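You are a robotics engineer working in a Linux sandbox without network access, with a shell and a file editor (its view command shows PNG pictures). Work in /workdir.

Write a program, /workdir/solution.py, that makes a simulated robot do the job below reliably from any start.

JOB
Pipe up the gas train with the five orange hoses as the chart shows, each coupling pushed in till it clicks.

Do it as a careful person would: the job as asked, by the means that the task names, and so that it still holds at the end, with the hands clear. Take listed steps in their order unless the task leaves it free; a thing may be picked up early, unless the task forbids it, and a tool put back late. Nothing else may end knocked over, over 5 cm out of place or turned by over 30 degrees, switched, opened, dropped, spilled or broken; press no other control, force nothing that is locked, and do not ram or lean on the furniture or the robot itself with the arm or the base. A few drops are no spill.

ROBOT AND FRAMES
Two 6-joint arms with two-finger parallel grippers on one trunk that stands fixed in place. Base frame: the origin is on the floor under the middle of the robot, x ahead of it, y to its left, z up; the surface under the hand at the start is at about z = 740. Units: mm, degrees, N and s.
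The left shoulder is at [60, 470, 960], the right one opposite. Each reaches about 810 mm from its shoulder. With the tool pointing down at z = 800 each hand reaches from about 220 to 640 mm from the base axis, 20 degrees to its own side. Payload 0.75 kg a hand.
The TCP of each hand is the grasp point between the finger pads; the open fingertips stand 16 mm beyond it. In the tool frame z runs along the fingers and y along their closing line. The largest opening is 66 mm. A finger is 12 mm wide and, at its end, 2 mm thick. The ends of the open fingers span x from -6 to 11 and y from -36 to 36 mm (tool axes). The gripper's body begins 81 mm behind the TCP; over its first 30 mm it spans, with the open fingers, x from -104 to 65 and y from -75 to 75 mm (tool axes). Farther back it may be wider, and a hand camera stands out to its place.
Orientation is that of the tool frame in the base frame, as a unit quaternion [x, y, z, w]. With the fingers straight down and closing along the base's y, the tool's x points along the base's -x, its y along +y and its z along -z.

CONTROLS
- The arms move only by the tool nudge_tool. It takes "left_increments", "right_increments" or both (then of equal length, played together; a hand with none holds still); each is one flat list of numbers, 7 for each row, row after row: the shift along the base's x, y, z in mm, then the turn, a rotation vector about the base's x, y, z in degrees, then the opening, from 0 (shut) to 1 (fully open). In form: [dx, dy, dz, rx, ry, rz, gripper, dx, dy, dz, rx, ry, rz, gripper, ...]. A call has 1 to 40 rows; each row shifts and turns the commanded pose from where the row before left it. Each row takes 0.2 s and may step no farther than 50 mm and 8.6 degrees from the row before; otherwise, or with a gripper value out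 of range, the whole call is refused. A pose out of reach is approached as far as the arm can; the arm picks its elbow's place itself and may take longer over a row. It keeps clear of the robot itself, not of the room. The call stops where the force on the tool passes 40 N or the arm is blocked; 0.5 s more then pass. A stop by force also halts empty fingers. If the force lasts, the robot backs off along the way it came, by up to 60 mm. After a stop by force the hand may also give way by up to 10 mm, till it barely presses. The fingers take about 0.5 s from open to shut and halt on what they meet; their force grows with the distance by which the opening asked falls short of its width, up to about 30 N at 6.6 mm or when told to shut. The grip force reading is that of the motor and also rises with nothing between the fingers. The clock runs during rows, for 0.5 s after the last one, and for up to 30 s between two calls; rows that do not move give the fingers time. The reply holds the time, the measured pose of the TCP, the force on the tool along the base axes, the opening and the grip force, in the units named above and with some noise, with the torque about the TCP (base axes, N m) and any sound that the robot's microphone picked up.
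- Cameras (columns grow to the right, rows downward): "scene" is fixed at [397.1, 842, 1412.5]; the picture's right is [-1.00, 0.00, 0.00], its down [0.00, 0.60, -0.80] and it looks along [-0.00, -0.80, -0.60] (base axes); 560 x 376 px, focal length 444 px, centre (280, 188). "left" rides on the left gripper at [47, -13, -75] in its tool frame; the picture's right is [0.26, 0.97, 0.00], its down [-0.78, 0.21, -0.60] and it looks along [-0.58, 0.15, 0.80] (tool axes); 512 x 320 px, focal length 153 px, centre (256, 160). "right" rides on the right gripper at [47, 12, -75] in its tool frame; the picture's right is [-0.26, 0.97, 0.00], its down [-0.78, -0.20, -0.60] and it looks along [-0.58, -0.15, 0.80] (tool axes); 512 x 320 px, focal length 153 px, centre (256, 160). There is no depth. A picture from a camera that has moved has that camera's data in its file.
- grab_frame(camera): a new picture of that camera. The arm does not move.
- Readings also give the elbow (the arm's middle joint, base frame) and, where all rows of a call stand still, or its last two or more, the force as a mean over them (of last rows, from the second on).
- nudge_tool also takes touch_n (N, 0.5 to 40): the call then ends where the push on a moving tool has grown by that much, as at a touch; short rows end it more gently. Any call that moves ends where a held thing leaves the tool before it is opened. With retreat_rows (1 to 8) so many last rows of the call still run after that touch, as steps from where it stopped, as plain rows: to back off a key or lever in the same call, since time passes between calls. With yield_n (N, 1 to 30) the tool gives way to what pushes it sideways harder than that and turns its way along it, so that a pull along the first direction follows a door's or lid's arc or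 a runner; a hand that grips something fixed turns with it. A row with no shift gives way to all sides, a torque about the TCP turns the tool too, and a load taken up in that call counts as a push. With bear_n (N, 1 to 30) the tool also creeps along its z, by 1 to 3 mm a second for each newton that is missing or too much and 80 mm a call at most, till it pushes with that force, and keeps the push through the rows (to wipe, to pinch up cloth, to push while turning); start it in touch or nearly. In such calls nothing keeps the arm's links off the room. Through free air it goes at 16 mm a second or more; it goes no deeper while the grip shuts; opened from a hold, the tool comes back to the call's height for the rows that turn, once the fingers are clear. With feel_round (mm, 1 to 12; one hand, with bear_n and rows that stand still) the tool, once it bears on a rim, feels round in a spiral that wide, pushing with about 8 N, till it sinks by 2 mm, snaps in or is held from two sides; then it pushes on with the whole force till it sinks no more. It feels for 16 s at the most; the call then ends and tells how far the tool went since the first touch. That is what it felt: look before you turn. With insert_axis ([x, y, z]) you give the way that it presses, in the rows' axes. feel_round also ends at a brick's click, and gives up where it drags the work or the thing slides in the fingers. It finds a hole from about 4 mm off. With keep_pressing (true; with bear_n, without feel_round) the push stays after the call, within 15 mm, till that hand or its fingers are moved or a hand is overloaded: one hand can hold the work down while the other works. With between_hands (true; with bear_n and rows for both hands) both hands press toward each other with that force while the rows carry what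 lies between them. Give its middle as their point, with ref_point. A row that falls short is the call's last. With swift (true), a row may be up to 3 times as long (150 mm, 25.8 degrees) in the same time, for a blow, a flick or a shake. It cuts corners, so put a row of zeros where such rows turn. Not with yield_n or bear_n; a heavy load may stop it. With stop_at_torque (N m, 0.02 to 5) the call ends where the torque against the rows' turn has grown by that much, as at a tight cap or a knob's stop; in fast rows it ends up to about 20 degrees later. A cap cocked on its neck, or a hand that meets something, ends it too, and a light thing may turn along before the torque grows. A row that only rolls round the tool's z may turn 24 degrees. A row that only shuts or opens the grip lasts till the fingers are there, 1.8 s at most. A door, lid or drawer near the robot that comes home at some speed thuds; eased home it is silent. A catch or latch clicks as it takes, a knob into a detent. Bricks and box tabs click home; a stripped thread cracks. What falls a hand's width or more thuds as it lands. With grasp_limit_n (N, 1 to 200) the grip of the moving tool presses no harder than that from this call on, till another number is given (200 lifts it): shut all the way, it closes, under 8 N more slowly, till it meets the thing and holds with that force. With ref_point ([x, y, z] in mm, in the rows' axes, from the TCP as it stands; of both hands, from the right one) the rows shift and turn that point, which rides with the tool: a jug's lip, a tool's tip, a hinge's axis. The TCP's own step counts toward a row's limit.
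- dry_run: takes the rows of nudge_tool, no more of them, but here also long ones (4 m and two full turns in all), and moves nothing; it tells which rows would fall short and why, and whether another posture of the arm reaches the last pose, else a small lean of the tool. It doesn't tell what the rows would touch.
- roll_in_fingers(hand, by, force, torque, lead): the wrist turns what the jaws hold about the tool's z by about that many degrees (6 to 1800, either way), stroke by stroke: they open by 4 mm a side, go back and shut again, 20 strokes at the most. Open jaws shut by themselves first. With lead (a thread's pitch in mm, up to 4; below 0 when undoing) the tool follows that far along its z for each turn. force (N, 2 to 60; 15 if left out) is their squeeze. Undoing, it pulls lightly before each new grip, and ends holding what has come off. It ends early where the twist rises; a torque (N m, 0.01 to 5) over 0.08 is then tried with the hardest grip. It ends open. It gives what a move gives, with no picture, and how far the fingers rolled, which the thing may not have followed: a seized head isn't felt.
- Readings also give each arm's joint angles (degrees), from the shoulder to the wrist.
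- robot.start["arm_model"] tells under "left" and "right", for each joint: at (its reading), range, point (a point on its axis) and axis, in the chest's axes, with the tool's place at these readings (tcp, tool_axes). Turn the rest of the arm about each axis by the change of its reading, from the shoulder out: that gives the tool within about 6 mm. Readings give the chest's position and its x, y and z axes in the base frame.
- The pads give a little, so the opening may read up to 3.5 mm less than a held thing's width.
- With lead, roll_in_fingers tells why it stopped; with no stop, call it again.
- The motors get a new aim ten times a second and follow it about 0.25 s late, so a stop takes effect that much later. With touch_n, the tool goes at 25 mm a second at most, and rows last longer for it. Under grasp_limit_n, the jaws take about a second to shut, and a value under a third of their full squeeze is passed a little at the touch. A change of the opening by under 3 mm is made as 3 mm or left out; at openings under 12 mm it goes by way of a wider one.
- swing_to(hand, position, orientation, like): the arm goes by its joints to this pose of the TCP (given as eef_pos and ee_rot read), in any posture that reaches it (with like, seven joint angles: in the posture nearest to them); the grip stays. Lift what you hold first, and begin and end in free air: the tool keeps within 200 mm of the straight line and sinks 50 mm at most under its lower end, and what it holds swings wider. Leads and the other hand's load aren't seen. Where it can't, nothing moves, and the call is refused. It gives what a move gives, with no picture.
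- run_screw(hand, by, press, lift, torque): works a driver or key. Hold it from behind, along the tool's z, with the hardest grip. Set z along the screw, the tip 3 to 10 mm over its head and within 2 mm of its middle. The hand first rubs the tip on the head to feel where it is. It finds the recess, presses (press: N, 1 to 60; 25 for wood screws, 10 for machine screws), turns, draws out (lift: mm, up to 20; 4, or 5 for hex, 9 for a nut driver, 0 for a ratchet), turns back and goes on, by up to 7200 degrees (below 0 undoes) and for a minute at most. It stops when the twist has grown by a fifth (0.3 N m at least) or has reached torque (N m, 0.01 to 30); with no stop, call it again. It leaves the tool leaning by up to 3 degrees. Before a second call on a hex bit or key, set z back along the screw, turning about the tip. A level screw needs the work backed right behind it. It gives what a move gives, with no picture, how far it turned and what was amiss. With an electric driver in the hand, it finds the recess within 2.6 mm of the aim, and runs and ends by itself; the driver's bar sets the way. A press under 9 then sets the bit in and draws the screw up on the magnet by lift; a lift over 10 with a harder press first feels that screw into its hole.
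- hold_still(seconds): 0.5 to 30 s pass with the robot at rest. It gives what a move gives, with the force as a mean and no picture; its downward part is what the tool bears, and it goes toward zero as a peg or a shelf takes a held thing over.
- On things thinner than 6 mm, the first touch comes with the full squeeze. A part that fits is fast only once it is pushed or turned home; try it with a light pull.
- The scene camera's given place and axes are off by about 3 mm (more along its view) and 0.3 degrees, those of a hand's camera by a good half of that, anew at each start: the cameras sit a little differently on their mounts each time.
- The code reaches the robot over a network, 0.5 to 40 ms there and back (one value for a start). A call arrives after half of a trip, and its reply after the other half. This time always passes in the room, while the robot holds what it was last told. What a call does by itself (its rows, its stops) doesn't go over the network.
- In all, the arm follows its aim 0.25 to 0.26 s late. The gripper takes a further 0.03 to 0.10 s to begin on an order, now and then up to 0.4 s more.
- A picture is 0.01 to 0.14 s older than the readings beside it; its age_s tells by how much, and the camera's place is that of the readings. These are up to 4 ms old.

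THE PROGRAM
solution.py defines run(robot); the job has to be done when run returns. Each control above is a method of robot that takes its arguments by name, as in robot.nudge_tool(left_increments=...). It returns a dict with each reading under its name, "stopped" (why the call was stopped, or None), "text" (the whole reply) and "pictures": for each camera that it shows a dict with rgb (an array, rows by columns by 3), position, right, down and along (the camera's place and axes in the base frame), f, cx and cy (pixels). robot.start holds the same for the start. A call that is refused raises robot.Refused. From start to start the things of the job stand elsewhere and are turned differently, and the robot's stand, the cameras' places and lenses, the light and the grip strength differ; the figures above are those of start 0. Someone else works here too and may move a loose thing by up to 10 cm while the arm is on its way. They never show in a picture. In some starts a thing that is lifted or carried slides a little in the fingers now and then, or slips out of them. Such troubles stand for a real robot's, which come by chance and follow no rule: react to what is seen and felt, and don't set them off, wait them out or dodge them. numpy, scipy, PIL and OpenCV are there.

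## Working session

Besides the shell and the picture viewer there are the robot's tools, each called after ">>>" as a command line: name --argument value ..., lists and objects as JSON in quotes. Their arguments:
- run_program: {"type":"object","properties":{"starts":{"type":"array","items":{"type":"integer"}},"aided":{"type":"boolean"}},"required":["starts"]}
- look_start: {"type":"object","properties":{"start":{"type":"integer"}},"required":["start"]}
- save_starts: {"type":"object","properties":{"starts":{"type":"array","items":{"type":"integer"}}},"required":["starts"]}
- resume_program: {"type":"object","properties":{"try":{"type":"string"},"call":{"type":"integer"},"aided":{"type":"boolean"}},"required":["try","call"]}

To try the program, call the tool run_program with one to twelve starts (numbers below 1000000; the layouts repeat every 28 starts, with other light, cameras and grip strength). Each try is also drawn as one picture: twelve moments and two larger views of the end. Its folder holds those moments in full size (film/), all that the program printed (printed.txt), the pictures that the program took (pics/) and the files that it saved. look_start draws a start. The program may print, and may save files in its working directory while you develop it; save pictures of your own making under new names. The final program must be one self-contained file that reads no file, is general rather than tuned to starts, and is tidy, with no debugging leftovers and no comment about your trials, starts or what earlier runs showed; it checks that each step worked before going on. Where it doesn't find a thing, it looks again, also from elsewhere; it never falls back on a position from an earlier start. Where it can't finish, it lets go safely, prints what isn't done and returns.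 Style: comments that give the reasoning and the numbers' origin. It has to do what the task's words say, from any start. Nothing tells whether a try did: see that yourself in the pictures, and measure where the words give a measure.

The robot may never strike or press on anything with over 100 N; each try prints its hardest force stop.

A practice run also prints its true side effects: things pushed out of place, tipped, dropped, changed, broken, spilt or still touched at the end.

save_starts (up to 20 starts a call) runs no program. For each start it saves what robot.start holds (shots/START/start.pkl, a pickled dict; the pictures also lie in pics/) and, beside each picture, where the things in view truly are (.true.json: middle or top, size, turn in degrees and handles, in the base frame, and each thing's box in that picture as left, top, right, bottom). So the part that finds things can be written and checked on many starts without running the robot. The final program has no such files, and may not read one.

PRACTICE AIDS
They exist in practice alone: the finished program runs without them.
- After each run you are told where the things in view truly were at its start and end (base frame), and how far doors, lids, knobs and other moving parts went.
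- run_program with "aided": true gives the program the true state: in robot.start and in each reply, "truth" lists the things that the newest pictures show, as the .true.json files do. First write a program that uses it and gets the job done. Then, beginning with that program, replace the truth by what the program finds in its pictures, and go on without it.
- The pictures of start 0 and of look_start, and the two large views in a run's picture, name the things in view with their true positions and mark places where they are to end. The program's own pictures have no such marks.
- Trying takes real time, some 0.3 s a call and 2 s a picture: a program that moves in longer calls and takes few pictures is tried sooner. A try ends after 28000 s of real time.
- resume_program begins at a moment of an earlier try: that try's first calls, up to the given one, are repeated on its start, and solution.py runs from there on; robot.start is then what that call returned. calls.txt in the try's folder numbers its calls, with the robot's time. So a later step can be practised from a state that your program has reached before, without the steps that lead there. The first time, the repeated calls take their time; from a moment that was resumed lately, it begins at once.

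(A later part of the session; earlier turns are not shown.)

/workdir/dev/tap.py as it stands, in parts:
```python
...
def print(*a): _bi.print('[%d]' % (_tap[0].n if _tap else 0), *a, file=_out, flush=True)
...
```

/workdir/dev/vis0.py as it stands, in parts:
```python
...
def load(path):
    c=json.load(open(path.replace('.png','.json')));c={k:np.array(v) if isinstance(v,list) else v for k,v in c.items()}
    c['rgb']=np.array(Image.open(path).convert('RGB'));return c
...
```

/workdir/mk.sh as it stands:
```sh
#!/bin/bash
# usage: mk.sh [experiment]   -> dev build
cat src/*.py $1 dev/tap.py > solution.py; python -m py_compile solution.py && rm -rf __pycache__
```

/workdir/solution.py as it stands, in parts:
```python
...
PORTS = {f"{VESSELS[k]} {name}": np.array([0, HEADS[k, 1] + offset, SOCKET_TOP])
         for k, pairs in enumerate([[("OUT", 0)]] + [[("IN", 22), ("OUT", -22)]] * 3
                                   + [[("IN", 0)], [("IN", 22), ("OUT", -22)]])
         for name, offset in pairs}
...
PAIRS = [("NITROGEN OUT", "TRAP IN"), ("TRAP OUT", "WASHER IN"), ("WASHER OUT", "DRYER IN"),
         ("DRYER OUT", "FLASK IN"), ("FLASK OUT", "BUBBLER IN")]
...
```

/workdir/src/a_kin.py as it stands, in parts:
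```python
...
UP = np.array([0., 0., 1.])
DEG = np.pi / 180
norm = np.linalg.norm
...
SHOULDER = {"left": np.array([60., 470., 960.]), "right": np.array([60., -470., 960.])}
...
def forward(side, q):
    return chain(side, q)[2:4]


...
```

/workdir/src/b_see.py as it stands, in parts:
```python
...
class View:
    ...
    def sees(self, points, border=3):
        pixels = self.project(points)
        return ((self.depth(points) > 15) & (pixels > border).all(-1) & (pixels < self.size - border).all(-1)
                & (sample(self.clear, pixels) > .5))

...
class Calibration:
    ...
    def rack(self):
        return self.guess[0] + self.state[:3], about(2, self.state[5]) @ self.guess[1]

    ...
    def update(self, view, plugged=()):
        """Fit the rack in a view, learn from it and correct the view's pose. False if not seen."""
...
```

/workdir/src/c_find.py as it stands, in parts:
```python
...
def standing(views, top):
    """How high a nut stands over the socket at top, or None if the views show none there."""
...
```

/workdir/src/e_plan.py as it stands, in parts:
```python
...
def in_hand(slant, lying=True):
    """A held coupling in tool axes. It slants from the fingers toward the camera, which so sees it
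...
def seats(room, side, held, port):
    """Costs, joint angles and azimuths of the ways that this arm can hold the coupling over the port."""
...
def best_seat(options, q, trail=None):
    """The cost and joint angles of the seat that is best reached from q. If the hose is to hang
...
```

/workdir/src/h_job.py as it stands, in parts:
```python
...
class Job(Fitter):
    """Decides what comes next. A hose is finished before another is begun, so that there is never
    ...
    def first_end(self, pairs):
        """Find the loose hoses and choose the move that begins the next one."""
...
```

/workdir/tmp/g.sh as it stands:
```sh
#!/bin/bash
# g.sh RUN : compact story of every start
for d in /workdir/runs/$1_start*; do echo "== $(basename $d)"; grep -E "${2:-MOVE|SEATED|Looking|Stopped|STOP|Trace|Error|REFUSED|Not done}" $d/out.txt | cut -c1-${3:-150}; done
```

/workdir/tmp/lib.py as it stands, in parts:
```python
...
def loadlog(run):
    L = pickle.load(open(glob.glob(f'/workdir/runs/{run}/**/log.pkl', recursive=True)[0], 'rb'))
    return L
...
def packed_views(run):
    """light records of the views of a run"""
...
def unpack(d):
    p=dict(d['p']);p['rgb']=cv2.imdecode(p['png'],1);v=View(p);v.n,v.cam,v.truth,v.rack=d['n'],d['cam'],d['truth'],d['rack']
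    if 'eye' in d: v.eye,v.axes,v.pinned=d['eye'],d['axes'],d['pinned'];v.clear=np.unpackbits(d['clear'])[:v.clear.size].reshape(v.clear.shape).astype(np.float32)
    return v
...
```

```bash
cd /workdir && cat > tmp/t32.py <<'E'
exec(open('/workdir/tmp/lib.py').read())
def fake(run,n):
    B={l['n']:l['before'] for l in loadlog(run) if 'call' in l}[n]
    st=pickle.load(open('/workdir/shots/0/start.pkl','rb'))
    j=Job(type('R',(),dict(start=st))());j.calibration.__dict__.update(B['cal']);j.room.__dict__.update(B['room']);return j
if __name__=='__main__' and len(sys.argv)==1:
  for run in ('024_start26','024_start17','024_start25'):
    j=fake(run,28);R=j.room;print(run,j.calibration.rack()[0])
    for pair in PAIRS:
        out=[]
        for plugged in (set(),{p for q in PAIRS if q!=pair for p in q}):
            R.plugged=plugged
            for port in pair:
                o=[]
                for trail in (138,None,-138):
                    best=min((best_seat(op,op[1][op[0].argmin()],trail and trail*DEG)[0],s) for s in SHOULDER for sl in (60,72) for op in [seats(R,s,in_hand(sl*DEG),port)] if len(op[0]))
                    o.append('%.1f%s'%(best[0],best[1][0]))
                out.append(' '.join(o))
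        print('  ',str(pair).ljust(32),' | '.join(out))
  S=pickle.load(open('/workdir/tmp/sv.pkl','rb'))
  for s in S:
    if s['run']=='024_start26':
        j=fake(s['run'],s['n']);j.survey=lambda a:[unpack(d) for d in s['views']];t=time.time()
        m=j.first_end([p for p in PAIRS if not j.room.plugged>=set(p)]);print(m.cost,m.port,m.coupling.centre,m.grasp.side,m.trail,m.rest and forward(m.rest.side,m.rest.q)[0],time.time()-t)
E
python tmp/t32.py | cut -c1-200
```

```text
024_start26 [558.42 -38.35   0.  ]
   ('NITROGEN OUT', 'TRAP IN')      1.4l 0.0l 1.9l | 1.4r 0.0l 1.9l | 1.4l 0.0l 1.9l | 1.5r 0.0l 1.9l
   ('TRAP OUT', 'WASHER IN')        1.6r 0.0l 1.2l | 1.5l 0.0l 1.8l | 1.6r 0.0l 1.6l | 1.8l 0.0l 2.0l
   ('WASHER OUT', 'DRYER IN')       1.7l 0.0l 1.8l | 1.9r 0.0r 1.8l | 1.7l 0.0l 1.9l | 1.9r 0.0r 1.8l
   ('DRYER OUT', 'FLASK IN')        1.8r 0.0r 1.7r | 1.7r 0.0r 1.1r | 1.9r 0.0r 1.8r | 1.9r 0.0r 1.1r
   ('FLASK OUT', 'BUBBLER IN')      1.7r 0.0r 1.2r | 1.8r 0.0r 1.3r | 1.7r 0.0r 1.7r | 2.1r 0.0r 1.3r
024_start17 [508.22  65.12  -0.  ]
   ('NITROGEN OUT', 'TRAP IN')      1.5l 0.0l 1.6l | 1.3l 0.0l 1.9l | 1.5l 0.0l 1.6l | 1.7l 0.0l 1.9l
   ('TRAP OUT', 'WASHER IN')        1.3r 0.0l 1.8l | 1.4l 0.0l 1.7l | 1.3r 0.0l 1.9l | 1.8l 0.0l 1.7l
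   ('WASHER OUT', 'DRYER IN')       1.3l 0.0l 2.0l | 1.4r 0.0l 1.7l | 1.5l 0.0l 2.0l | 1.5r 0.0l 1.7l
   ('DRYER OUT', 'FLASK IN')        1.7r 0.0r 1.4l | 2.0r 0.0r 1.3r | 1.7r 0.0r 1.7l | 2.0r 0.0r 1.3r
   ('FLASK OUT', 'BUBBLER IN')      2.1r 0.0r 1.3r | 1.8r 0.0r 1.4r | 2.1r 0.0r 1.9r | 1.8r 0.0r 1.4r
024_start25 [550.16 -91.73   0.  ]
   ('NITROGEN OUT', 'TRAP IN')      1.3l 0.0l 1.9l | 1.6r 0.0l 1.2l | 1.3l 0.0l 1.9l | 1.6r 0.0l 1.2l
   ('TRAP OUT', 'WASHER IN')        1.9r 0.0r 1.2l | 1.7l 0.0l 1.9l | 1.9r 0.0r 1.8l | 1.9l 0.0l 1.9l
   ('WASHER OUT', 'DRYER IN')       1.3r 0.0l 1.9l | 1.8r 0.0r 1.5r | 1.3r 0.0l 1.9l | 1.9r 0.0r 1.5r
   ('DRYER OUT', 'FLASK IN')        1.8r 0.0r 1.3r | 1.7r 0.0r 1.2r | 2.0r 0.0r 1.8r | 1.9r 0.0r 1.2r
   ('FLASK OUT', 'BUBBLER IN')      1.7r 0.0r 1.3r | 2.0r 0.0r 1.4r | 1.7r 0.0r 1.7r | 2.1r 0.0r 1.4r
found [(np.float64(0.97), [([435.0, -228.0, 753.0], np.float64(0.94), 1.2), ([449.0, 128.0, 751.0], np.float64(0.9), 0.7)]), (np.float64(0.93), [([346.0, -302.0, 747.0], np.float64(0.91), 0.0), ([314.
astride [432.12 -27.29 757.95] 57.35214552766867 2 [('DRYER OUT', 'FLASK IN'), ('FLASK OUT', 'BUBBLER IN')]
4.624335836021423 FLASK OUT [ 435.23 -227.89  753.08] right 2.4085543677521746 None 6.340015888214111
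found [(np.float64(0.94), [([346.0, -302.0, 747.0], np.float64(0.92), 0.0), ([312.0, 59.0, 748.0], np.float64(0.91), 0.0)]), (np.float64(0.97), [([433.0, -227.0, 755.0], np.float64(0.9), 3.2), ([447.0
astride [430.14 -26.6  758.15] 61.20276171280862 2 [('DRYER OUT', 'FLASK IN'), ('FLASK OUT', 'BUBBLER IN')]
5.685483318505636 DRYER OUT [ 378.75 -223.85  748.17] right 2.4085543677521746 None 6.0890114307403564
found [(np.float64(0.97), [([434.0, -228.0, 754.0], np.float64(0.89), 0.7), ([447.0, 129.0, 753.0], np.float64(0.88), 0.4)]), (np.float64(0.94), [([379.0, -223.0, 751.0], np.float64(0.85), 3.6), ([496
astride [430.45 -26.33 758.05] 64.4161153037549 2 [('DRYER OUT', 'FLASK IN')]
3.830780181351695 DRYER OUT [ 433.64 -227.73  753.98] right 2.4085543677521746 None 5.835223197937012
```

```bash
cd /workdir && ./mk.sh
```

```text
(no output)
```

>>> run_program --starts '[26,54,21,27,1,4,5,10,13,8,17,22]' --aided true

```text
start 26: the program ran to its end; ended at 804 s after 564 calls; force stops 0; side effects: none; picture: runs/025_start26/film.png
truly, at the start (base frame, mm): gas hose middle [267.0, 59.0, 744.0]; hose coupling middle [259.0, 240.0, 747.0], turned 2.0 degrees; hose coupling middle [272.0, -123.0, 747.0], turned -178.0 degrees; gas hose middle [329.0, -123.0, 744.0]; hose coupling middle [311.0, 58.0, 747.0], turned 5.0 degrees; hose coupling middle [344.0, -304.0, 747.0], turned -175.0 degrees; gas hose middle [559.0, 29.0, 825.0]; hose coupling middle [429.0, -29.0, 758.0], turned -86.0 degrees; hose coupling middle [690.0, 95.0, 761.0], turned 139.0 degrees; gas hose middle [440.0, -51.0, 769.0]; hose coupling middle [447.0, 126.0, 750.0], turned -29.0 degrees; hose coupling middle [434.0, -230.0, 749.0], turned -166.0 degrees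; gas hose middle [430.0, -54.0, 765.0]; hose coupling middle [497.0, 112.0, 749.0], turned -46.0 degrees; hose coupling middle [377.0, -226.0, 748.0], turned 179.0 degrees
truly, at the end (base frame, mm): gas hose middle [562.0, 145.0, 960.0]; hose coupling middle [555.0, 247.0, 877.0], turned 130.0 degrees; hose coupling middle [555.0, 40.0, 877.0], turned 159.0 degrees; gas hose middle [557.0, 15.0, 965.0]; hose coupling middle [555.0, 110.0, 877.0], turned 50.0 degrees; hose coupling middle [555.0, -76.0, 877.0], turned 60.0 degrees; gas hose middle [551.0, 75.0, 968.0]; hose coupling middle [555.0, -5.0, 877.0], turned 179.0 degrees; hose coupling middle [555.0, 155.0, 877.0], turned 51.0 degrees; gas hose middle [558.0, -278.0, 970.0]; hose coupling middle [554.0, -212.0, 877.0], turned 99.0 degrees; hose coupling middle [555.0, -350.0, 877.0], turned -161.0 degrees; gas hose middle [542.0, -208.0, 963.0]; hose coupling middle [554.0, -305.0, 877.0], turned 38.0 degrees; hose coupling middle [555.0, -120.0, 877.0], turned -168.0 degrees; sealing ring middle [335.0, 520.0, 746.0], turned -90.0 degrees
real 981 s, 564 calls

start 54: the program ran to its end; ended at 996 s after 692 calls; force stops 1, the hardest at 41 N; side effects: none; picture: runs/025_start54/film.png
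truly, at the start (base frame, mm): gas hose middle [267.0, 59.0, 744.0]; hose coupling middle [259.0, 240.0, 747.0], turned 2.0 degrees; hose coupling middle [272.0, -123.0, 747.0], turned -178.0 degrees; gas hose middle [329.0, -123.0, 744.0]; hose coupling middle [311.0, 58.0, 747.0], turned 5.0 degrees; hose coupling middle [344.0, -304.0, 747.0], turned -175.0 degrees; gas hose middle [559.0, 29.0, 825.0]; hose coupling middle [429.0, -29.0, 758.0], turned -86.0 degrees; hose coupling middle [690.0, 95.0, 761.0], turned 139.0 degrees; gas hose middle [440.0, -51.0, 769.0]; hose coupling middle [447.0, 126.0, 750.0], turned -29.0 degrees; hose coupling middle [434.0, -230.0, 749.0], turned -166.0 degrees; gas hose middle [430.0, -54.0, 765.0]; hose coupling middle [497.0, 112.0, 749.0], turned -46.0 degrees; hose coupling middle [377.0, -226.0, 748.0], turned 179.0 degrees
truly, at the end (base frame, mm): gas hose middle [553.0, 148.0, 960.0]; hose coupling middle [555.0, 40.0, 877.0], turned 123.0 degrees; hose coupling middle [555.0, 247.0, 877.0], turned 136.0 degrees; gas hose middle [551.0, 19.0, 964.0]; hose coupling middle [555.0, 111.0, 877.0], turned 118.0 degrees; hose coupling middle [555.0, -75.0, 877.0], turned 139.0 degrees; gas hose middle [549.0, 76.0, 968.0]; hose coupling middle [555.0, -5.0, 877.0], turned -150.0 degrees; hose coupling middle [555.0, 155.0, 877.0], turned -21.0 degrees; gas hose middle [556.0, -279.0, 970.0]; hose coupling middle [555.0, -212.0, 877.0], turned 28.0 degrees; hose coupling middle [555.0, -350.0, 877.0], turned -145.0 degrees; gas hose middle [544.0, -208.0, 963.0]; hose coupling middle [554.0, -305.0, 877.0], turned 63.0 degrees; hose coupling middle [555.0, -120.0, 878.0], turned -173.0 degrees; sealing ring middle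 [335.0, 520.0, 746.0], turned -90.0 degrees
real 1145 s, 692 calls

start 21: the program ran to its end; ended at 832 s after 589 calls; force stops 0; side effects: none; picture: runs/025_start21/film.png
truly, at the start (base frame, mm): gas hose middle [322.0, 140.0, 744.0]; hose coupling middle [371.0, 314.0, 747.0], turned -16.0 degrees; hose coupling middle [270.0, -34.0, 747.0], turned 164.0 degrees; gas hose middle [427.0, -90.0, 751.0]; hose coupling middle [524.0, 63.0, 759.0], turned -33.0 degrees; hose coupling middle [328.0, -243.0, 747.0], turned 148.0 degrees; gas hose middle [430.0, 15.0, 744.0]; hose coupling middle [369.0, 186.0, 747.0], turned 21.0 degrees; hose coupling middle [481.0, -159.0, 747.0], turned -164.0 degrees; gas hose middle [415.0, -172.0, 744.0]; hose coupling middle [417.0, 10.0, 747.0], turned 2.0 degrees; hose coupling middle [405.0, -353.0, 747.0], turned 178.0 degrees; gas hose middle [449.0, 101.0, 744.0]; hose coupling middle [419.0, 280.0, 747.0], turned 8.0 degrees; hose coupling middle [483.0, -77.0, 747.0], turned -166.0 degrees
truly, at the end (base frame, mm): gas hose middle [554.0, 149.0, 959.0]; hose coupling middle [555.0, 40.0, 877.0], turned 93.0 degrees; hose coupling middle [555.0, 247.0, 877.0], turned 136.0 degrees; gas hose middle [544.0, -207.0, 964.0]; hose coupling middle [554.0, -306.0, 877.0], turned 125.0 degrees; hose coupling middle [555.0, -120.0, 878.0], turned 134.0 degrees; gas hose middle [555.0, 16.0, 965.0]; hose coupling middle [555.0, 110.0, 877.0], turned 51.0 degrees; hose coupling middle [555.0, -75.0, 877.0], turned 64.0 degrees; gas hose middle [557.0, -285.0, 971.0]; hose coupling middle [555.0, -212.0, 877.0], turned 50.0 degrees; hose coupling middle [554.0, -350.0, 877.0], turned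 40.0 degrees; gas hose middle [551.0, 73.0, 968.0]; hose coupling middle [555.0, 155.0, 877.0], turned 51.0 degrees; hose coupling middle [555.0, -5.0, 877.0], turned 70.0 degrees; sealing ring middle [335.0, 520.0, 746.0], turned -90.0 degrees
real 994 s, 589 calls

start 27: the program ran to its end; ended at 932 s after 651 calls; force stops 1, the hardest at 40 N; side effects: none; picture: runs/025_start27/film.png
truly, at the start (base frame, mm): gas hose middle [297.0, 24.0, 744.0]; hose coupling middle [295.0, 206.0, 747.0], turned 0.0 degrees; hose coupling middle [296.0, -157.0, 747.0], turned -180.0 degrees; gas hose middle [336.0, -225.0, 747.0]; hose coupling middle [307.0, -46.0, 748.0], turned 12.0 degrees; hose coupling middle [346.0, -405.0, 747.0], turned -179.0 degrees; gas hose middle [354.0, -71.0, 744.0]; hose coupling middle [410.0, 102.0, 747.0], turned -18.0 degrees; hose coupling middle [295.0, -243.0, 747.0], turned 162.0 degrees; gas hose middle [488.0, -192.0, 744.0]; hose coupling middle [488.0, -10.0, 747.0], turned -1.0 degrees; hose coupling middle [484.0, -373.0, 747.0], turned 179.0 degrees; gas hose middle [457.0, 0.0, 744.0]; hose coupling middle [440.0, 181.0, 747.0], turned 5.0 degrees; hose coupling middle [470.0, -181.0, 747.0], turned -175.0 degrees; hose chart middle [736.0, -75.0, 913.0], turned -102.0 degrees
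truly, at the end (base frame, mm): gas hose middle [556.0, 71.0, 968.0]; hose coupling middle [555.0, 155.0, 877.0], turned 50.0 degrees; hose coupling middle [555.0, -5.0, 877.0], turned 44.0 degrees; gas hose middle [547.0, -283.0, 970.0]; hose coupling middle [555.0, -212.0, 877.0], turned 50.0 degrees; hose coupling middle [554.0, -349.0, 877.0], turned 59.0 degrees; gas hose middle [550.0, -207.0, 966.0]; hose coupling middle [553.0, -305.0, 881.0], turned 101.0 degrees; hose coupling middle [555.0, -120.0, 877.0], turned 133.0 degrees; gas hose middle [553.0, 145.0, 960.0]; hose coupling middle [554.0, 248.0, 877.0], turned 141.0 degrees; hose coupling middle [555.0, 40.0, 877.0], turned 145.0 degrees; gas hose middle [558.0, 15.0, 965.0]; hose coupling middle [555.0, 110.0, 877.0], turned 50.0 degrees; hose coupling middle [555.0, -75.0, 877.0], turned 60.0 degrees; sealing ring middle [335.0, 520.0, 746.0], turned -90.0 degrees
real 1030 s, 651 calls

start 1: the program ran to its end; ended at 835 s after 585 calls; force stops 0; side effects: none; picture: runs/025_start1/film.png
truly, at the start (base frame, mm): gas hose middle [279.0, 209.0, 744.0]; hose coupling middle [266.0, 390.0, 747.0], turned 3.0 degrees; hose coupling middle [288.0, 28.0, 747.0], turned -177.0 degrees; gas hose middle [423.0, 7.0, 744.0]; hose coupling middle [403.0, 187.0, 747.0], turned 8.0 degrees; hose coupling middle [429.0, -174.0, 747.0], turned -179.0 degrees; gas hose middle [326.0, 119.0, 744.0]; hose coupling middle [358.0, 298.0, 747.0], turned -11.0 degrees; hose coupling middle [291.0, -59.0, 747.0], turned 169.0 degrees; gas hose middle [407.0, 0.0, 747.0]; hose coupling middle [441.0, 178.0, 748.0], turned -11.0 degrees; hose coupling middle [370.0, -178.0, 747.0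], turned 169.0 degrees; gas hose middle [463.0, 167.0, 744.0]; hose coupling middle [459.0, 348.0, 747.0], turned 1.0 degrees; hose coupling middle [464.0, -15.0, 747.0], turned -179.0 degrees; hose chart middle [763.0, -70.0, 913.0], turned -92.0 degrees
truly, at the end (base frame, mm): gas hose middle [553.0, 245.0, 960.0]; hose coupling middle [554.0, 347.0, 877.0], turned 168.0 degrees; hose coupling middle [555.0, 140.0, 877.0], turned 119.0 degrees; gas hose middle [552.0, -115.0, 964.0]; hose coupling middle [555.0, -19.0, 877.0], turned 69.0 degrees; hose coupling middle [555.0, -205.0, 877.0], turned 4.0 degrees; gas hose middle [552.0, 125.0, 964.0]; hose coupling middle [555.0, 25.0, 877.0], turned 76.0 degrees; hose coupling middle [555.0, 211.0, 877.0], turned 137.0 degrees; gas hose middle [547.0, -173.0, 969.0]; hose coupling middle [555.0, -249.0, 877.0], turned 63.0 degrees; hose coupling middle [555.0, -113.0, 877.0], turned 130.0 degrees; gas hose middle [545.0, 174.0, 968.0]; hose coupling middle [555.0, 255.0, 877.0], turned 51.0 degrees; hose coupling middle [554.0, 96.0, 877.0], turned 12.0 degrees; yellow tray middle [400.0, -505.0, 757.0], turned -90.0 degrees
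real 1023 s, 585 calls

start 4: the program ran to its end; ended at 880 s after 610 calls; force stops 0; side effects: none; picture: runs/025_start4/film.png
truly, at the start (base frame, mm): gas hose middle [297.0, 133.0, 744.0]; hose coupling middle [307.0, 314.0, 747.0], turned -4.0 degrees; hose coupling middle [283.0, -48.0, 747.0], turned 176.0 degrees; gas hose middle [343.0, -36.0, 744.0]; hose coupling middle [345.0, 146.0, 747.0], turned -1.0 degrees; hose coupling middle [339.0, -217.0, 747.0], turned 179.0 degrees; gas hose middle [478.0, -12.0, 744.0]; hose coupling middle [497.0, 169.0, 747.0], turned -7.0 degrees; hose coupling middle [455.0, -192.0, 747.0], turned 173.0 degrees; gas hose middle [389.0, -112.0, 744.0]; hose coupling middle [411.0, 68.0, 747.0], turned -7.0 degrees; hose coupling middle [365.0, -292.0, 747.0], turned 173.0 degrees; gas hose middle [436.0, 174.0, 744.0]; hose coupling middle [402.0, 352.0, 747.0], turned 10.0 degrees; hose coupling middle [467.0, -5.0, 747.0], turned -170.0 degrees; hose chart middle [738.0, 95.0, 913.0], turned -103.0 degrees
truly, at the end (base frame, mm): gas hose middle [554.0, 199.0, 959.0]; hose coupling middle [555.0, 90.0, 877.0], turned 83.0 degrees; hose coupling middle [555.0, 297.0, 877.0], turned 133.0 degrees; gas hose middle [552.0, 123.0, 968.0]; hose coupling middle [555.0, 205.0, 877.0], turned 49.0 degrees; hose coupling middle [556.0, 45.0, 877.0], turned 87.0 degrees; gas hose middle [543.0, -157.0, 963.0]; hose coupling middle [554.0, -256.0, 877.0], turned 116.0 degrees; hose coupling middle [555.0, -70.0, 877.0], turned 132.0 degrees; gas hose middle [542.0, -221.0, 968.0]; hose coupling middle [554.0, -299.0, 877.0], turned 107.0 degrees; hose coupling middle [556.0, -163.0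, 877.0], turned 135.0 degrees; gas hose middle [556.0, 64.0, 964.0]; hose coupling middle [555.0, 160.0, 877.0], turned 50.0 degrees; hose coupling middle [555.0, -26.0, 877.0], turned 59.0 degrees; yellow tray middle [400.0, -555.0, 757.0], turned -90.0 degrees
real 1002 s, 610 calls

start 5: the program ran to its end; ended at 837 s after 592 calls; force stops 0; side effects: none; picture: runs/025_start5/film.png
truly, at the start (base frame, mm): gas hose middle [263.0, 46.0, 744.0]; hose coupling middle [261.0, 227.0, 747.0], turned 0.0 degrees; hose coupling middle [262.0, -136.0, 747.0], turned -180.0 degrees; gas hose middle [435.0, -112.0, 744.0]; hose coupling middle [439.0, 69.0, 747.0], turned -4.0 degrees; hose coupling middle [439.0, -294.0, 747.0], turned -176.0 degrees; gas hose middle [437.0, -71.0, 748.0]; hose coupling middle [365.0, 96.0, 747.0], turned 23.0 degrees; hose coupling middle [500.0, -242.0, 747.0], turned -162.0 degrees; gas hose middle [368.0, -105.0, 744.0]; hose coupling middle [333.0, 74.0, 747.0], turned 11.0 degrees; hose coupling middle [400.0, -283.0, 747.0], turned -169.0 degrees; gas hose middle [445.0, 101.0, 744.0]; hose coupling middle [392.0, 274.0, 747.0], turned 17.0 degrees; hose coupling middle [495.0, -74.0, 747.0], turned -163.0 degrees; hose chart middle [708.0, -130.0, 913.0], turned -89.0 degrees
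truly, at the end (base frame, mm): gas hose middle [556.0, 19.0, 965.0]; hose coupling middle [555.0, 111.0, 878.0], turned 130.0 degrees; hose coupling middle [555.0, -75.0, 877.0], turned 129.0 degrees; gas hose middle [547.0, -209.0, 964.0]; hose coupling middle [555.0, -305.0, 877.0], turned -169.0 degrees; hose coupling middle [555.0, -120.0, 877.0], turned 134.0 degrees; gas hose middle [553.0, 142.0, 961.0]; hose coupling middle [555.0, 247.0, 877.0], turned -10.0 degrees; hose coupling middle [554.0, 40.0, 877.0], turned 83.0 degrees; gas hose middle [556.0, -284.0, 971.0]; hose coupling middle [555.0, -212.0, 877.0], turned 50.0 degrees; hose coupling middle [555.0, -349.0, 877.0], turned 49.0 degrees; gas hose middle [560.0, 71.0, 969.0]; hose coupling middle [555.0, 155.0, 877.0], turned 50.0 degrees; hose coupling middle [555.0, -5.0, 878.0], turned 68.0 degrees; sealing ring middle [335.0, 520.0, 746.0], turned -90.0 degrees
real 980 s, 592 calls

start 10: the program ran to its end; ended at 838 s after 609 calls; force stops 0; side effects: none; picture: runs/025_start10/film.png
truly, at the start (base frame, mm): gas hose middle [251.0, 101.0, 744.0]; hose coupling middle [278.0, 281.0, 747.0], turned -9.0 degrees; hose coupling middle [221.0, -78.0, 747.0], turned 171.0 degrees; gas hose middle [374.0, 5.0, 745.0]; hose coupling middle [356.0, 186.0, 747.0], turned 4.0 degrees; hose coupling middle [397.0, -175.0, 751.0], turned -171.0 degrees; gas hose middle [411.0, 30.0, 751.0]; hose coupling middle [438.0, 209.0, 748.0], turned -14.0 degrees; hose coupling middle [372.0, -146.0, 748.0], turned 176.0 degrees; gas hose middle [387.0, -135.0, 747.0]; hose coupling middle [429.0, 41.0, 748.0], turned -16.0 degrees; hose coupling middle [339.0, -310.0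, 747.0], turned 163.0 degrees; gas hose middle [408.0, 73.0, 746.0]; hose coupling middle [391.0, 252.0, 748.0], turned 9.0 degrees; hose coupling middle [407.0, -108.0, 748.0], turned -179.0 degrees; hose chart middle [678.0, -73.0, 913.0], turned -99.0 degrees
truly, at the end (base frame, mm): gas hose middle [509.0, 122.0, 968.0]; hose coupling middle [505.0, 205.0, 877.0], turned 51.0 degrees; hose coupling middle [505.0, 46.0, 877.0], turned 9.0 degrees; gas hose middle [508.0, -164.0, 965.0]; hose coupling middle [505.0, -69.0, 877.0], turned 56.0 degrees; hose coupling middle [505.0, -255.0, 877.0], turned 53.0 degrees; gas hose middle [503.0, 69.0, 964.0]; hose coupling middle [505.0, 161.0, 877.0], turned 57.0 degrees; hose coupling middle [505.0, -25.0, 877.0], turned -130.0 degrees; gas hose middle [484.0, -212.0, 956.0]; hose coupling middle [505.0, -299.0, 877.0], turned 41.0 degrees; hose coupling middle [505.0, -163.0, 877.0], turned 134.0 degrees; gas hose middle [498.0, 194.0, 959.0]; hose coupling middle [505.0, 298.0, 877.0], turned -131.0 degrees; hose coupling middle [504.0, 90.0, 877.0], turned -117.0 degrees; yellow tray middle [350.0, -555.0, 757.0], turned -90.0 degrees
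real 1058 s, 609 calls

start 13: the program ran to its end; ended at 811 s after 572 calls; force stops 1, the hardest at 40 N; side effects: none; picture: runs/025_start13/film.png
truly, at the start (base frame, mm): gas hose middle [316.0, 229.0, 744.0]; hose coupling middle [346.0, 408.0, 747.0], turned -10.0 degrees; hose coupling middle [283.0, 50.0, 747.0], turned 170.0 degrees; gas hose middle [395.0, -6.0, 747.0]; hose coupling middle [332.0, 164.0, 747.0], turned 14.0 degrees; hose coupling middle [481.0, -165.0, 747.0], turned -144.0 degrees; gas hose middle [397.0, 175.0, 745.0]; hose coupling middle [417.0, 355.0, 747.0], turned -4.0 degrees; hose coupling middle [360.0, -2.0, 748.0], turned 167.0 degrees; gas hose middle [426.0, -45.0, 753.0]; hose coupling middle [477.0, 129.0, 749.0], turned -33.0 degrees; hose coupling middle [385.0, -221.0, 747.0], turned 172.0 degrees; gas hose middle [478.0, 246.0, 744.0]; hose coupling middle [501.0, 426.0, 747.0], turned -8.0 degrees; hose coupling middle [452.0, 67.0, 747.0], turned 172.0 degrees; reactor lid middle [505.0, 605.0, 760.0], turned -90.0 degrees
truly, at the end (base frame, mm): gas hose middle [557.0, 172.0, 968.0]; hose coupling middle [555.0, 255.0, 877.0], turned 52.0 degrees; hose coupling middle [555.0, 95.0, 877.0], turned 39.0 degrees; gas hose middle [551.0, -115.0, 964.0]; hose coupling middle [555.0, -20.0, 877.0], turned 70.0 degrees; hose coupling middle [554.0, -206.0, 877.0], turned 60.0 degrees; gas hose middle [543.0, 126.0, 962.0]; hose coupling middle [555.0, 25.0, 877.0], turned 116.0 degrees; hose coupling middle [555.0, 210.0, 877.0], turned 134.0 degrees; gas hose middle [547.0, -173.0, 969.0]; hose coupling middle [555.0, -249.0, 877.0], turned 43.0 degrees; hose coupling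 middle [556.0, -113.0, 877.0], turned -167.0 degrees; gas hose middle [540.0, 251.0, 953.0]; hose coupling middle [554.0, 140.0, 877.0], turned 56.0 degrees; hose coupling middle [555.0, 347.0, 877.0], turned 133.0 degrees; yellow tray middle [400.0, -505.0, 757.0], turned -90.0 degrees
real 1009 s, 572 calls

start 8: the program ran to its end; ended at 873 s after 626 calls; force stops 0; side effects: none; picture: runs/025_start8/film.png
truly, at the start (base frame, mm): gas hose middle [320.0, -60.0, 744.0]; hose coupling middle [334.0, 121.0, 747.0], turned -4.0 degrees; hose coupling middle [302.0, -241.0, 747.0], turned 174.0 degrees; gas hose middle [385.0, -101.0, 748.0]; hose coupling middle [481.0, 52.0, 755.0], turned -36.0 degrees; hose coupling middle [311.0, -265.0, 747.0], turned 164.0 degrees; gas hose middle [490.0, -9.0, 755.0]; hose coupling middle [363.0, 120.0, 747.0], turned 43.0 degrees; gas hose middle [359.0, -203.0, 748.0]; hose coupling middle [273.0, -44.0, 748.0], turned 30.0 degrees; hose coupling middle [434.0, -368.0, 747.0], turned -156.0 degrees; gas hose middle [462.0, 79.0, 744.0]; hose coupling middle [483.0, 260.0, 747.0], turned -7.0 degrees; hose coupling middle [439.0, -101.0, 747.0], turned 173.0 degrees; yellow tray middle [400.0, -655.0, 757.0], turned -90.0 degrees
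truly, at the end (base frame, mm): gas hose middle [560.0, 21.0, 968.0]; hose coupling middle [555.0, 105.0, 877.0], turned 52.0 degrees; hose coupling middle [555.0, -55.0, 877.0], turned 43.0 degrees; gas hose middle [542.0, -255.0, 961.0]; hose coupling middle [555.0, -356.0, 877.0], turned 100.0 degrees; hose coupling middle [555.0, -170.0, 877.0], turned 132.0 degrees; gas hose middle [556.0, 92.0, 961.0]; hose coupling middle [555.0, 197.0, 877.0], turned 30.0 degrees; hose coupling middle [555.0, -10.0, 877.0], turned 79.0 degrees; gas hose middle [557.0, -334.0, 971.0]; hose coupling middle [555.0, -262.0, 877.0], turned 51.0 degrees; hose coupling middle [555.0, -400.0, 877.0], turned 109.0 degrees; gas hose middle [551.0, -35.0, 964.0]; hose coupling middle [555.0, 60.0, 877.0], turned 45.0 degrees; hose coupling middle [554.0, -126.0, 877.0], turned 59.0 degrees; sealing ring middle [335.0, 470.0, 746.0], turned -90.0 degrees
real 976 s, 626 calls

start 17: the program ran to its end; ended at 813 s after 580 calls; force stops 0; side effects: none; picture: runs/025_start17/film.png
truly, at the start (base frame, mm): gas hose middle [231.0, 246.0, 744.0]; hose coupling middle [221.0, 427.0, 747.0], turned 3.0 degrees; hose coupling middle [237.0, 65.0, 747.0], turned -177.0 degrees; gas hose middle [265.0, -69.0, 744.0]; hose coupling middle [277.0, 113.0, 747.0], turned -4.0 degrees; hose coupling middle [251.0, -250.0, 747.0], turned 176.0 degrees; gas hose middle [347.0, 230.0, 744.0]; hose coupling middle [362.0, 410.0, 747.0], turned -5.0 degrees; hose coupling middle [329.0, 49.0, 747.0], turned 175.0 degrees; gas hose middle [347.0, 4.0, 744.0]; hose coupling middle [369.0, 184.0, 747.0], turned -8.0 degrees; hose coupling middle [321.0, -175.0,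 747.0], turned 172.0 degrees; gas hose middle [418.0, 219.0, 744.0]; hose coupling middle [449.0, 398.0, 747.0], turned -10.0 degrees; hose coupling middle [384.0, 40.0, 747.0], turned 170.0 degrees
truly, at the end (base frame, mm): gas hose middle [500.0, 173.0, 968.0]; hose coupling middle [505.0, 255.0, 877.0], turned 89.0 degrees; hose coupling middle [504.0, 96.0, 877.0], turned -32.0 degrees; gas hose middle [503.0, -184.0, 971.0]; hose coupling middle [506.0, -249.0, 877.0], turned 47.0 degrees; hose coupling middle [504.0, -113.0, 877.0], turned 59.0 degrees; gas hose middle [504.0, 115.0, 965.0]; hose coupling middle [505.0, 211.0, 877.0], turned 55.0 degrees; hose coupling middle [505.0, 25.0, 877.0], turned 1.0 degrees; gas hose middle [497.0, -114.0, 963.0]; hose coupling middle [505.0, -19.0, 877.0], turned 70.0 degrees; hose coupling middle [505.0, -205.0, 877.0], turned -11.0 degrees; gas hose middle [510.0, 245.0, 960.0]; hose coupling middle [504.0, 347.0, 877.0], turned 127.0 degrees; hose coupling middle [505.0, 140.0, 877.0], turned 129.0 degrees; yellow tray middle [350.0, -505.0, 757.0], turned -90.0 degrees
real 959 s, 580 calls

start 22: the program ran to its end; ended at 724 s after 524 calls; force stops 0; side effects: none; picture: runs/025_start22/film.png
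truly, at the start (base frame, mm): gas hose middle [246.0, 140.0, 744.0]; hose coupling middle [276.0, 319.0, 747.0], turned -10.0 degrees; hose coupling middle [214.0, -38.0, 747.0], turned 170.0 degrees; gas hose middle [243.0, -227.0, 744.0]; hose coupling middle [274.0, -48.0, 747.0], turned -10.0 degrees; hose coupling middle [210.0, -406.0, 747.0], turned 170.0 degrees; gas hose middle [307.0, -14.0, 744.0]; hose coupling middle [284.0, 166.0, 747.0], turned 6.0 degrees; hose coupling middle [326.0, -195.0, 747.0], turned -173.0 degrees; gas hose middle [396.0, -179.0, 744.0]; hose coupling middle [355.0, -2.0, 747.0], turned 13.0 degrees; hose coupling middle [434.0, -357.0, 747.0], turned -167.0 degrees; gas hose middle [395.0, 80.0, 744.0]; hose coupling middle [364.0, 259.0, 747.0], turned 9.0 degrees; hose coupling middle [423.0, -99.0, 747.0], turned -171.0 degrees
truly, at the end (base frame, mm): gas hose middle [504.0, 22.0, 968.0]; hose coupling middle [505.0, 105.0, 877.0], turned 50.0 degrees; hose coupling middle [505.0, -55.0, 877.0], turned 75.0 degrees; gas hose middle [505.0, -334.0, 971.0]; hose coupling middle [505.0, -263.0, 877.0], turned 51.0 degrees; hose coupling middle [505.0, -399.0, 877.0], turned 49.0 degrees; gas hose middle [506.0, 95.0, 961.0]; hose coupling middle [504.0, 197.0, 877.0], turned 128.0 degrees; hose coupling middle [505.0, -10.0, 877.0], turned 129.0 degrees; gas hose middle [509.0, -265.0, 964.0]; hose coupling middle [505.0, -170.0, 877.0], turned 49.0 degrees; hose coupling middle [505.0, -356.0, 877.0], turned 110.0 degrees; gas hose middle [509.0, -35.0, 964.0]; hose coupling middle [505.0, 60.0, 877.0], turned 50.0 degrees; hose coupling middle [505.0, -126.0, 877.0], turned 83.0 degrees; sealing ring middle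 [285.0, 470.0, 746.0], turned -90.0 degrees
real 854 s, 524 calls
```

```bash
cd /workdir; tmp/g.sh 025 'Looking|Letting|Stopped|Trace|Error|REFUSED|MOVE None|SEATED.*False|INSPECT.*None|left in|STOP|astride|Not done' 170; grep -n "FLASK IN" runs/025_start27/out.txt | cut -c1-200
```

```text
== 025_start1
== 025_start10
[111] Looking again: the nut is not between the fingers
[411] astride [435.7 -94.  756.3] -230.30056895822963 1 [('NITROGEN OUT', 'TRAP IN'), ('WASHER OUT', 'DRYER IN')]
== 025_start13
[240] STOP left stopped in row 2 (left hand): the force on the tool passed its limit at 40 N (the readings are from after the stop); the commanded pose is now the measure
[241] Looking again: the hand was stopped while reaching
[259] STOP left None ['stops so far: 1, the hardest at 40 N'] [-13.4  -6.7 -22.1]
[260] Looking again: the hand was stopped while reaching
== 025_start17
== 025_start21
== 025_start22
== 025_start26
[28] astride [432.2 -27.5 758. ] 59.417007114436935 2 [('DRYER OUT', 'FLASK IN'), ('FLASK OUT', 'BUBBLER IN')]
[135] astride [431.1 -26.8 758.6] 67.72597827398677 1 [('DRYER OUT', 'FLASK IN')]
[225] astride [424.6 -36.9 757.9] 71.27570643148971 0 []
[225] MOVE None  right cost 3.9 [424.6 -36.9 757.9] [-0.6 -0.3 -0.7] None [49.3 46.2 77.9  1.6 36.9 14.8]
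== 025_start27
[258] SEATED FLASK IN False -0.1 0
[498] STOP right stopped in row 2 (right hand): the force on the tool passed its limit at 40 N (the readings are from after the stop); the commanded pose is now the measu
== 025_start4
== 025_start5
== 025_start54
[28] astride [430.7 -26.7 758.4] 56.88963272087317 2 [('DRYER OUT', 'FLASK IN'), ('FLASK OUT', 'BUBBLER IN')]
[142] astride [430.2 -26.9 758.7] 63.3372372218123 1 [('DRYER OUT', 'FLASK IN')]
[264] astride [421.6 -35.4 758.4] 70.21720497315216 0 []
[264] MOVE None  right cost 3.8 [421.6 -35.4 758.4] [-0.6 -0.3 -0.7] None [ 45.6  45.8  80.   21.6  35.5 -10.6]
[608] STOP right stopped in row 4 (right hand): the force on the tool passed its limit at 41 N (the readings are from after the stop); the commanded pose is now the measu
[614] SEATED DRYER IN False -0.3 1
== 025_start8
[332] Looking again: the nut is not between the fingers
[493] Looking again: the nut is not between the fingers
113:[205] MOVE FLASK IN  right cost 1.8 [467.7  61.1 762.6] [-0.2  0.3 -0.9] None [ 61.   58.8  67.5 -81.3  30.8 128.3]
152:[258] SEATED FLASK IN False -0.1 0
403:[648] INSPECT FLASK IN 1.2690573258776112
```

```bash
cd /workdir && sed -n 113,153p runs/025_start27/out.txt | cut -c1-200 | grep -v "true held"; grep -E "INSPECT|\[648\]" runs/025_start27/out.txt | cut -c1-100 | tail -22; echo; awk '/^\[58[0-9]\]|^\[59[0-9]\]|^\[60[0-9]\]|^\[61[0-4]\]/' runs/025_start54/out.txt | cut -c1-160 | grep -v "true held"
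```

```text
[205] MOVE FLASK IN  right cost 1.8 [467.7  61.1 762.6] [-0.2  0.3 -0.9] None [ 61.   58.8  67.5 -81.3  30.8 128.3]
[208]    refind 0.73 [0.92, 0.86] [-0.6  0.2  0.1] [-0.2  0.3 -0.9] [-0.2  0.3 -0.9]
[208]       true pick [466.0, 63.0, 763.0] seen-true [ 1.2 -1.7 -0.3] tilt true 21 seen 21
[210]    refind 0.66 [0.75, 0.45] [ 0.6 -0.1  0.2] [-0.2  0.3 -0.9] [-0.2  0.3 -0.9]
[210]       true pick [466.0, 63.0, 763.0] seen-true [ 1.8 -1.7 -0.2] tilt true 21 seen 21
[214]    refind 0.55 [0.77, 0.39] [-1.7 -0.5  0.4] [-0.2  0.3 -0.9] [-0.2  0.3 -0.9]
[214]       true pick [466.0, 63.0, 763.0] seen-true [ 0.1 -2.2  0.3] tilt true 21 seen 22
[215]    closed 14.0 [ 9.2 -0.1  6.6] slant 60.3
[217]    held False 0.54 [0.54, 0.33, 0.22, 0.47, 0.42, 0.23, 0.24] [10.3  0.2  6. ] slant 60.0 side 0.0
[217]    seat az -10 [  30.6   20.8  113.7 -100.5   35.   126. ] from [ 64.6  50.3  76.  -80.3  33.7 129.1]
[219]    held False 0.49 [0.44, 0.35, 0.23, 0.37, 0.35, 0.2, 0.25] [ 9.9 -0.   7.8] slant 59.2 side -0.1
[221]    held False 0.56 [0.56, 0.22, 0.27, 0.52, 0.49, 0.21, 0.25] [ 9.9 -0.1  8.3] slant 61.4 side 0.1
[221]    sight True [ 0.5 29.  49.2  0.6] miss [ 0.6  1.4 13.2] tilt [-1.9  0.2] fk-seen [-1.6 -0.  -0.4]
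[225]    held True 0.55 [0.54, 0.35, 0.26, 0.42, 0.52, 0.29, 0.27] [ 9.7 -0.1  8.2] slant 61.4 side 0.1
[225]    sight True [ 0.4 41.  54.6  2.5] miss [ 0.4 -0.4  4.6] tilt [0.2 0.1] fk-seen [-1.1  0.5 -0.6]
[229]    spot 3 [0. 0.] poised [-0.2  1.   1.8] landed [-0.3 -0.5 -3.7] [1.1 1.5 5.5]
[230]    spot 5 [0. 0.] poised [-0.2  1.   1.8] landed [-0.8 -0.7 -6.2] [1.6 3.1 7.7]
[231]    push 8 0 [-0.1  0.3 -1.1] [ 3.8  3.7 12.2] 
[232]    push 10 0 [-0.1  0.3 -1.5] [ 2.4  2.6 17.9] 
[233]    push 13 0 [ 0.   0.3 -1.8] [ 2.1  1.9 21.1] 
[234]    push 16 0 [-0.1  0.4 -2.2] [ 4.4  3.  23.7] 
[238]    standing 0.43 orange 1.00 gap 5.0
[243]    behind 5.042937129801317 7.3
[244]    push 9 0 [ 0.3  0.  -0.4] [ 1.4 -0.3 17.1] 
[245]    push 11 0 [ 0.4  0.4 -0.4] [ 2.   1.1 20.2] 
[246]    push 13 0 [ 0.4  0.2 -0.5] [ 1.6  1.  23.5] 
[247]    push 15 0 [ 0.4  0.2 -0.6] [ 2.5  0.9 24.8] 
[248]    push 17 0 [ 0.4  0.2 -0.7] [ 3.4  1.9 28.9] 
[249]    push 19 0 [ 0.5  0.2 -1.4] [ 3.9  1.7 29.6] 
[250]    push 21 0 [-0.4  0.2 -4.1] [ 4.1  1.9 32.4] 
[251]    push 23 0 [-0.3  0.1 -4.5] [ 2.3 -0.1 37.9] 
[252]    push 21 2 [-0.1  0.2 -4.7] [-0.4 -1.3 37.5] 
[253]    push 21 4 [ 0.   0.2 -5. ] [-3.6 -3.5 37.7] 
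[257]    standing 0.45 orange 0.83 gap -0.1
[257]       true seat [553.0, -305.0, 881.0] seen-true [ 1.1 -3.9 -3.9] tilt true 5 seen 0
[258] SEATED FLASK IN False -0.1 0
[267] found [(0.9, [([296.0, 205.0, 747.0], 0.87, 0.0), ([296.0, -159.0, 747.0], 0.64, 0.4)]), (0.96, [([488.0, -13.0, 748.0], 0.71, 0.4), ([482.0, -377.0, 748.0], 0.52, 1.5)]), (0.93, [([389.0, -15.0
[648]    standing 0.45 orange 1.00 gap -0.4
[648] INSPECT NITROGEN OUT -0.35894170738833964
[648]    standing 0.50 orange 1.00 gap 0.2
[648] INSPECT WASHER IN 0.18528257791319902
[648]    standing 0.51 orange 1.00 gap 0.4
[648] INSPECT WASHER OUT 0.3991434062617145
[648]    standing 0.58 orange 1.00 gap 0.0
[648] INSPECT TRAP IN 0.035803202402803436
[648]    standing 0.51 orange 1.00 gap -0.1
[648] INSPECT TRAP OUT -0.07571919014401374
[648]    standing 0.44 orange 1.00 gap 0.0
[648] INSPECT DRYER IN 0.01628371508707005
[648]    standing 0.48 orange 1.00 gap 0.7
[648] INSPECT DRYER OUT 0.6854507424387748
[648]    standing 0.37 orange 0.73 gap -2.6
[648] INSPECT BUBBLER IN -2.6233382978024338
[648]    standing 0.36 orange 0.83 gap 1.3
[648] INSPECT FLASK IN 1.2690573258776112
[648]    standing 0.42 orange 1.00 gap 0.9
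[648] INSPECT FLASK OUT 0.9405472360134581

[580]    push 9 0 [ 0.5 -0.  -0.1] [-6.4 -2.2 16.4] 
[581]    push 11 0 [ 0.6 -0.1 -0. ] [-8.1 -1.8 19.9] 
[582]    push 13 0 [ 0.6 -0.2 -0. ] [-6.6 -2.1 23.4] 
[583]    push 15 0 [ 0.6 -0.1 -0. ] [-4.8 -1.  26.1] 
[584]    push 17 0 [ 0.6 -0.2 -0.3] [-3.8 -1.4 28.6] 
[585]    push 19 0 [ 0.4 -0.3 -0.8] [-2.5 -1.2 29.5] 
[586]    push 21 0 [-0.8 -0.6 -6.7] [-5.  -1.3 32.7] heard: snap
[590]    standing 0.40 orange 1.00 gap 5.5
[590]       true seat [556.0, -75.0, 877.0] seen-true [0.5 3.  0.1] tilt true 2 seen 0
[596]    standing 0.47 orange 1.00 gap 0.1
[600]    behind 0.11421864683848071 7.5
[601]    push 9 0 [ 0.  -0.3 -0.2] [-1.9 -3.3 18.8] 
[602]    push 11 0 [-0.5 -0.3 -0.3] [-1.5 -1.1 21.7] 
[603]    push 13 0 [-0.6 -0.2 -0.4] [-2.1 -2.  25.5] 
[604]    push 15 0 [-1.  -0.2 -1.6] [ 2.4  5.  27.7] 
[605]    push 17 0 [-0.9 -0.  -1.6] [ 0.3  0.1 32. ] 
[606]    push 19 0 [-0.8 -0.1 -1.8] [ 1.7  3.4 34.8] 
[607]    push 21 0 [-0.8 -0.1 -1.9] [-0.9 -1.7 38.1] 
[608] STOP right stopped in row 4 (right hand): the force on the tool passed its limit at 41 N (the readings are from after the stop); the commanded pose is now
[609]    push 23 0 [-2.1  0.5 -1.9] [ 0.6  0.  -1.4] 
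[613]    standing 0.48 orange 1.00 gap -0.3
[613]       true seat [555.0, -75.0, 877.0] seen-true [1.5 3.  0.1] tilt true 0 seen 0
[614] SEATED DRYER IN False -0.3 1
```

```bash
cd /workdir && cat > tmp/t33.py <<'E'
exec(open('/workdir/tmp/lib.py').read())
run=sys.argv[1];y0=float(sys.argv[2]);last=None
for v in packed_views(run):
    T=[t for t in v['truth'] or [] if t['name']=='hose coupling' and norm(np.array(t['centre'])-[float(sys.argv[3]) if len(sys.argv)>3 else 555,y0,880])<15]
    if T:
        k=(T[0]['centre'],T[0]['tilt'],T[0]['foot_top_z'])
        if k!=last: print(v['n'],k)
        last=k
E
python tmp/t33.py 025_start27 -305
```

```text
225 ([554.0, -306.0, 894.0], 2, [870.0, 918.0])
238 ([553.0, -305.0, 882.0], 5, [858.0, 906.0])
257 ([553.0, -305.0, 881.0], 5, [857.0, 905.0])
```

```bash
cd /workdir && cat > tmp/mkst.py <<'E'
exec(open('/workdir/tmp/lib.py').read())
import re
D=[]
for d in sorted(glob.glob('/workdir/runs/0[2-9]*_start*')):
    run=os.path.basename(d)
    if run<'022' or not os.path.exists(d+'/log.pkl'): continue
    V=packed_views(run);txt=open(d+'/out.txt').read().splitlines();byn={v['n']:v for v in V}
    for v in V: v.pop('before',None)
    port=None
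    for i,l in enumerate(txt):
        m=re.match(r'\[(\d+)\]    standing',l)
        if not m or (i+1<len(txt) and 'INSPECT' in txt[i+1]): continue
        v=byn.get(int(m[1]))
        if v is None or 'eye' not in v or not v['truth']: continue
        o,A=v['rack'];tool_at=v['eye']+v['axes'][:,2]*0
        nxt=[x for x in txt[i:] if 'SEATED' in x][:1]
        if not nxt: continue
        port=' '.join(nxt[0].split()[2:4]);top=o+A@PORTS[port]
        T=[t for t in v['truth'] if t['name']=='hose coupling' and norm(np.array(t['centre'])-top-[0,0,12])<22]
        if T and norm(top-v['eye'])<170: D.append(dict(run=run,views=[v],top=top,port=port,gap=T[0]['centre'][2]-877.1,tilt=T[0]['tilt'],kind='seat'))
    m=[re.match(r'\[(\d+)\] INSPECT',l) for l in txt];m=[x for x in m if x]
    if m and run>='025':
        vs=[v for v in V if v['n']<=int(m[0][1])][-5:];o,A=vs[-1]['rack']
        for port in PORTS:
            top=o+A@PORTS[port];near=sorted([v for v in vs if v['pinned'] and unpack(v).sees(top+UP*30)],key=lambda v:norm(v['eye']-top))[:2]
            T=[t for v in vs for t in v['truth'] or [] if t['name']=='hose coupling' and norm(np.array(t['centre'])-top-[0,0,12])<22]
            if T and near: D.append(dict(run=run,views=near,top=top,port=port,gap=T[0]['centre'][2]-877.1,tilt=T[0]['tilt'],kind='inspect'))
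pickle.dump(D,open('/workdir/tmp/st.pkl','wb'));print(len(D),sum(d['kind']=='seat' for d in D),sum(d['gap']>1.5 for d in D))
E
python tmp/mkst.py; cat > tmp/t34.py <<'E'
exec(open('/workdir/tmp/lib.py').read())
_p=print
def print(*a): pass
if len(sys.argv)>2: exec(open(sys.argv[2]).read())
D=pickle.load(open('/workdir/tmp/st.pkl','rb'));R={}
for i,d in enumerate(D):
    if i%2==int(sys.argv[1]): R[i]=standing([unpack(v) for v in d['views']],d['top'])
pickle.dump(R,open('/workdir/tmp/s%s.pkl'%sys.argv[1],'wb'))
E
cat > tmp/t35.py <<'E'
import pickle,numpy as np
D=pickle.load(open('/workdir/tmp/st.pkl','rb'));R={**pickle.load(open('/workdir/tmp/s0.pkl','rb')),**pickle.load(open('/workdir/tmp/s1.pkl','rb'))}
for kind in ('seat','inspect'):
    for proud in (0,1):
        I=[i for i,d in enumerate(D) if d['kind']==kind and (d['gap']>1.5)==proud];e=np.array([R[i]-D[i]['gap'] for i in I if R[i] is not None])
        if len(e): print(kind,'proud' if proud else 'home',len(I),'none',sum(R[i] is None for i in I),'err pct',np.percentile(e,[0,2,16,50,84,98,100]).round(1))
print([(i,D[i]['run'][1:],D[i]['kind'][0],round(D[i]['gap']),D[i]['tilt'],R[i] and round(float(R[i]),1)) for i in sorted(R) if R[i] is None or abs(R[i]-D[i]['gap'])>1.6])
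E
time (python tmp/t34.py 0 & python tmp/t34.py 1; wait); python tmp/t35.py
```

```text
684 564 171
seat home 394 none 0 err pct [-1.2 -1.  -0.3 -0.   0.2  0.7  5.6]
seat proud 170 none 2 err pct [-4.  -1.9 -0.5  0.1  0.7  1.   1.2]
inspect home 119 none 0 err pct [-2.5 -2.3 -0.2  0.2  0.5  1.1  1.2]
inspect proud 1 none 0 err pct [-2.6 -2.6 -2.6 -2.6 -2.6 -2.6 -2.6]
[(23, '22_start3', 's', 6, 6, 4.1), (24, '22_start3', 's', 5, 6, 3.0), (41, '22_start4', 's', 0, 1, 1.5), (73, '23_start0', 's', 0, 2, 1.7), (152, '23_start3', 's', 7, 23, None), (153, '23_start3', 's', 7, 23, None), (482, '25_start17', 'i', 0, 2, -1.7), (488, '25_start21', 's', 4, 4, 0.2), (498, '25_start21', 's', 3, 3, 0.0), (504, '25_start21', 'i', 0, 1, -2.4), (505, '25_start21', 'i', 0, 1, -2.0), (507, '25_start21', 'i', 0, 0, -2.4), (527, '25_start22', 'i', 0, 0, -2.0), (561, '25_start27', 's', 4, 5, -0.1), (578, '25_start27', 'i', 0, 1, -2.6), (579, '25_start27', 'i', 4, 5, 1.3), (598, '25_start4', 'i', 0, 0, -1.9), (602, '25_start4', 'i', 0, 0, -2.1), (629, '25_start5', 'i', 0, 1, -2.6), (646, '25_start54', 's', 0, 2, 5.5), (658, '25_start54', 'i', 0, 1, -2.2), (677, '25_start8', 'i', 0, 2, -2.4), (679, '25_start8', 'i', 0, 2, -2.3)]
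real	0m38.436s
user	1m13.495s
sys	0m1.765s
```

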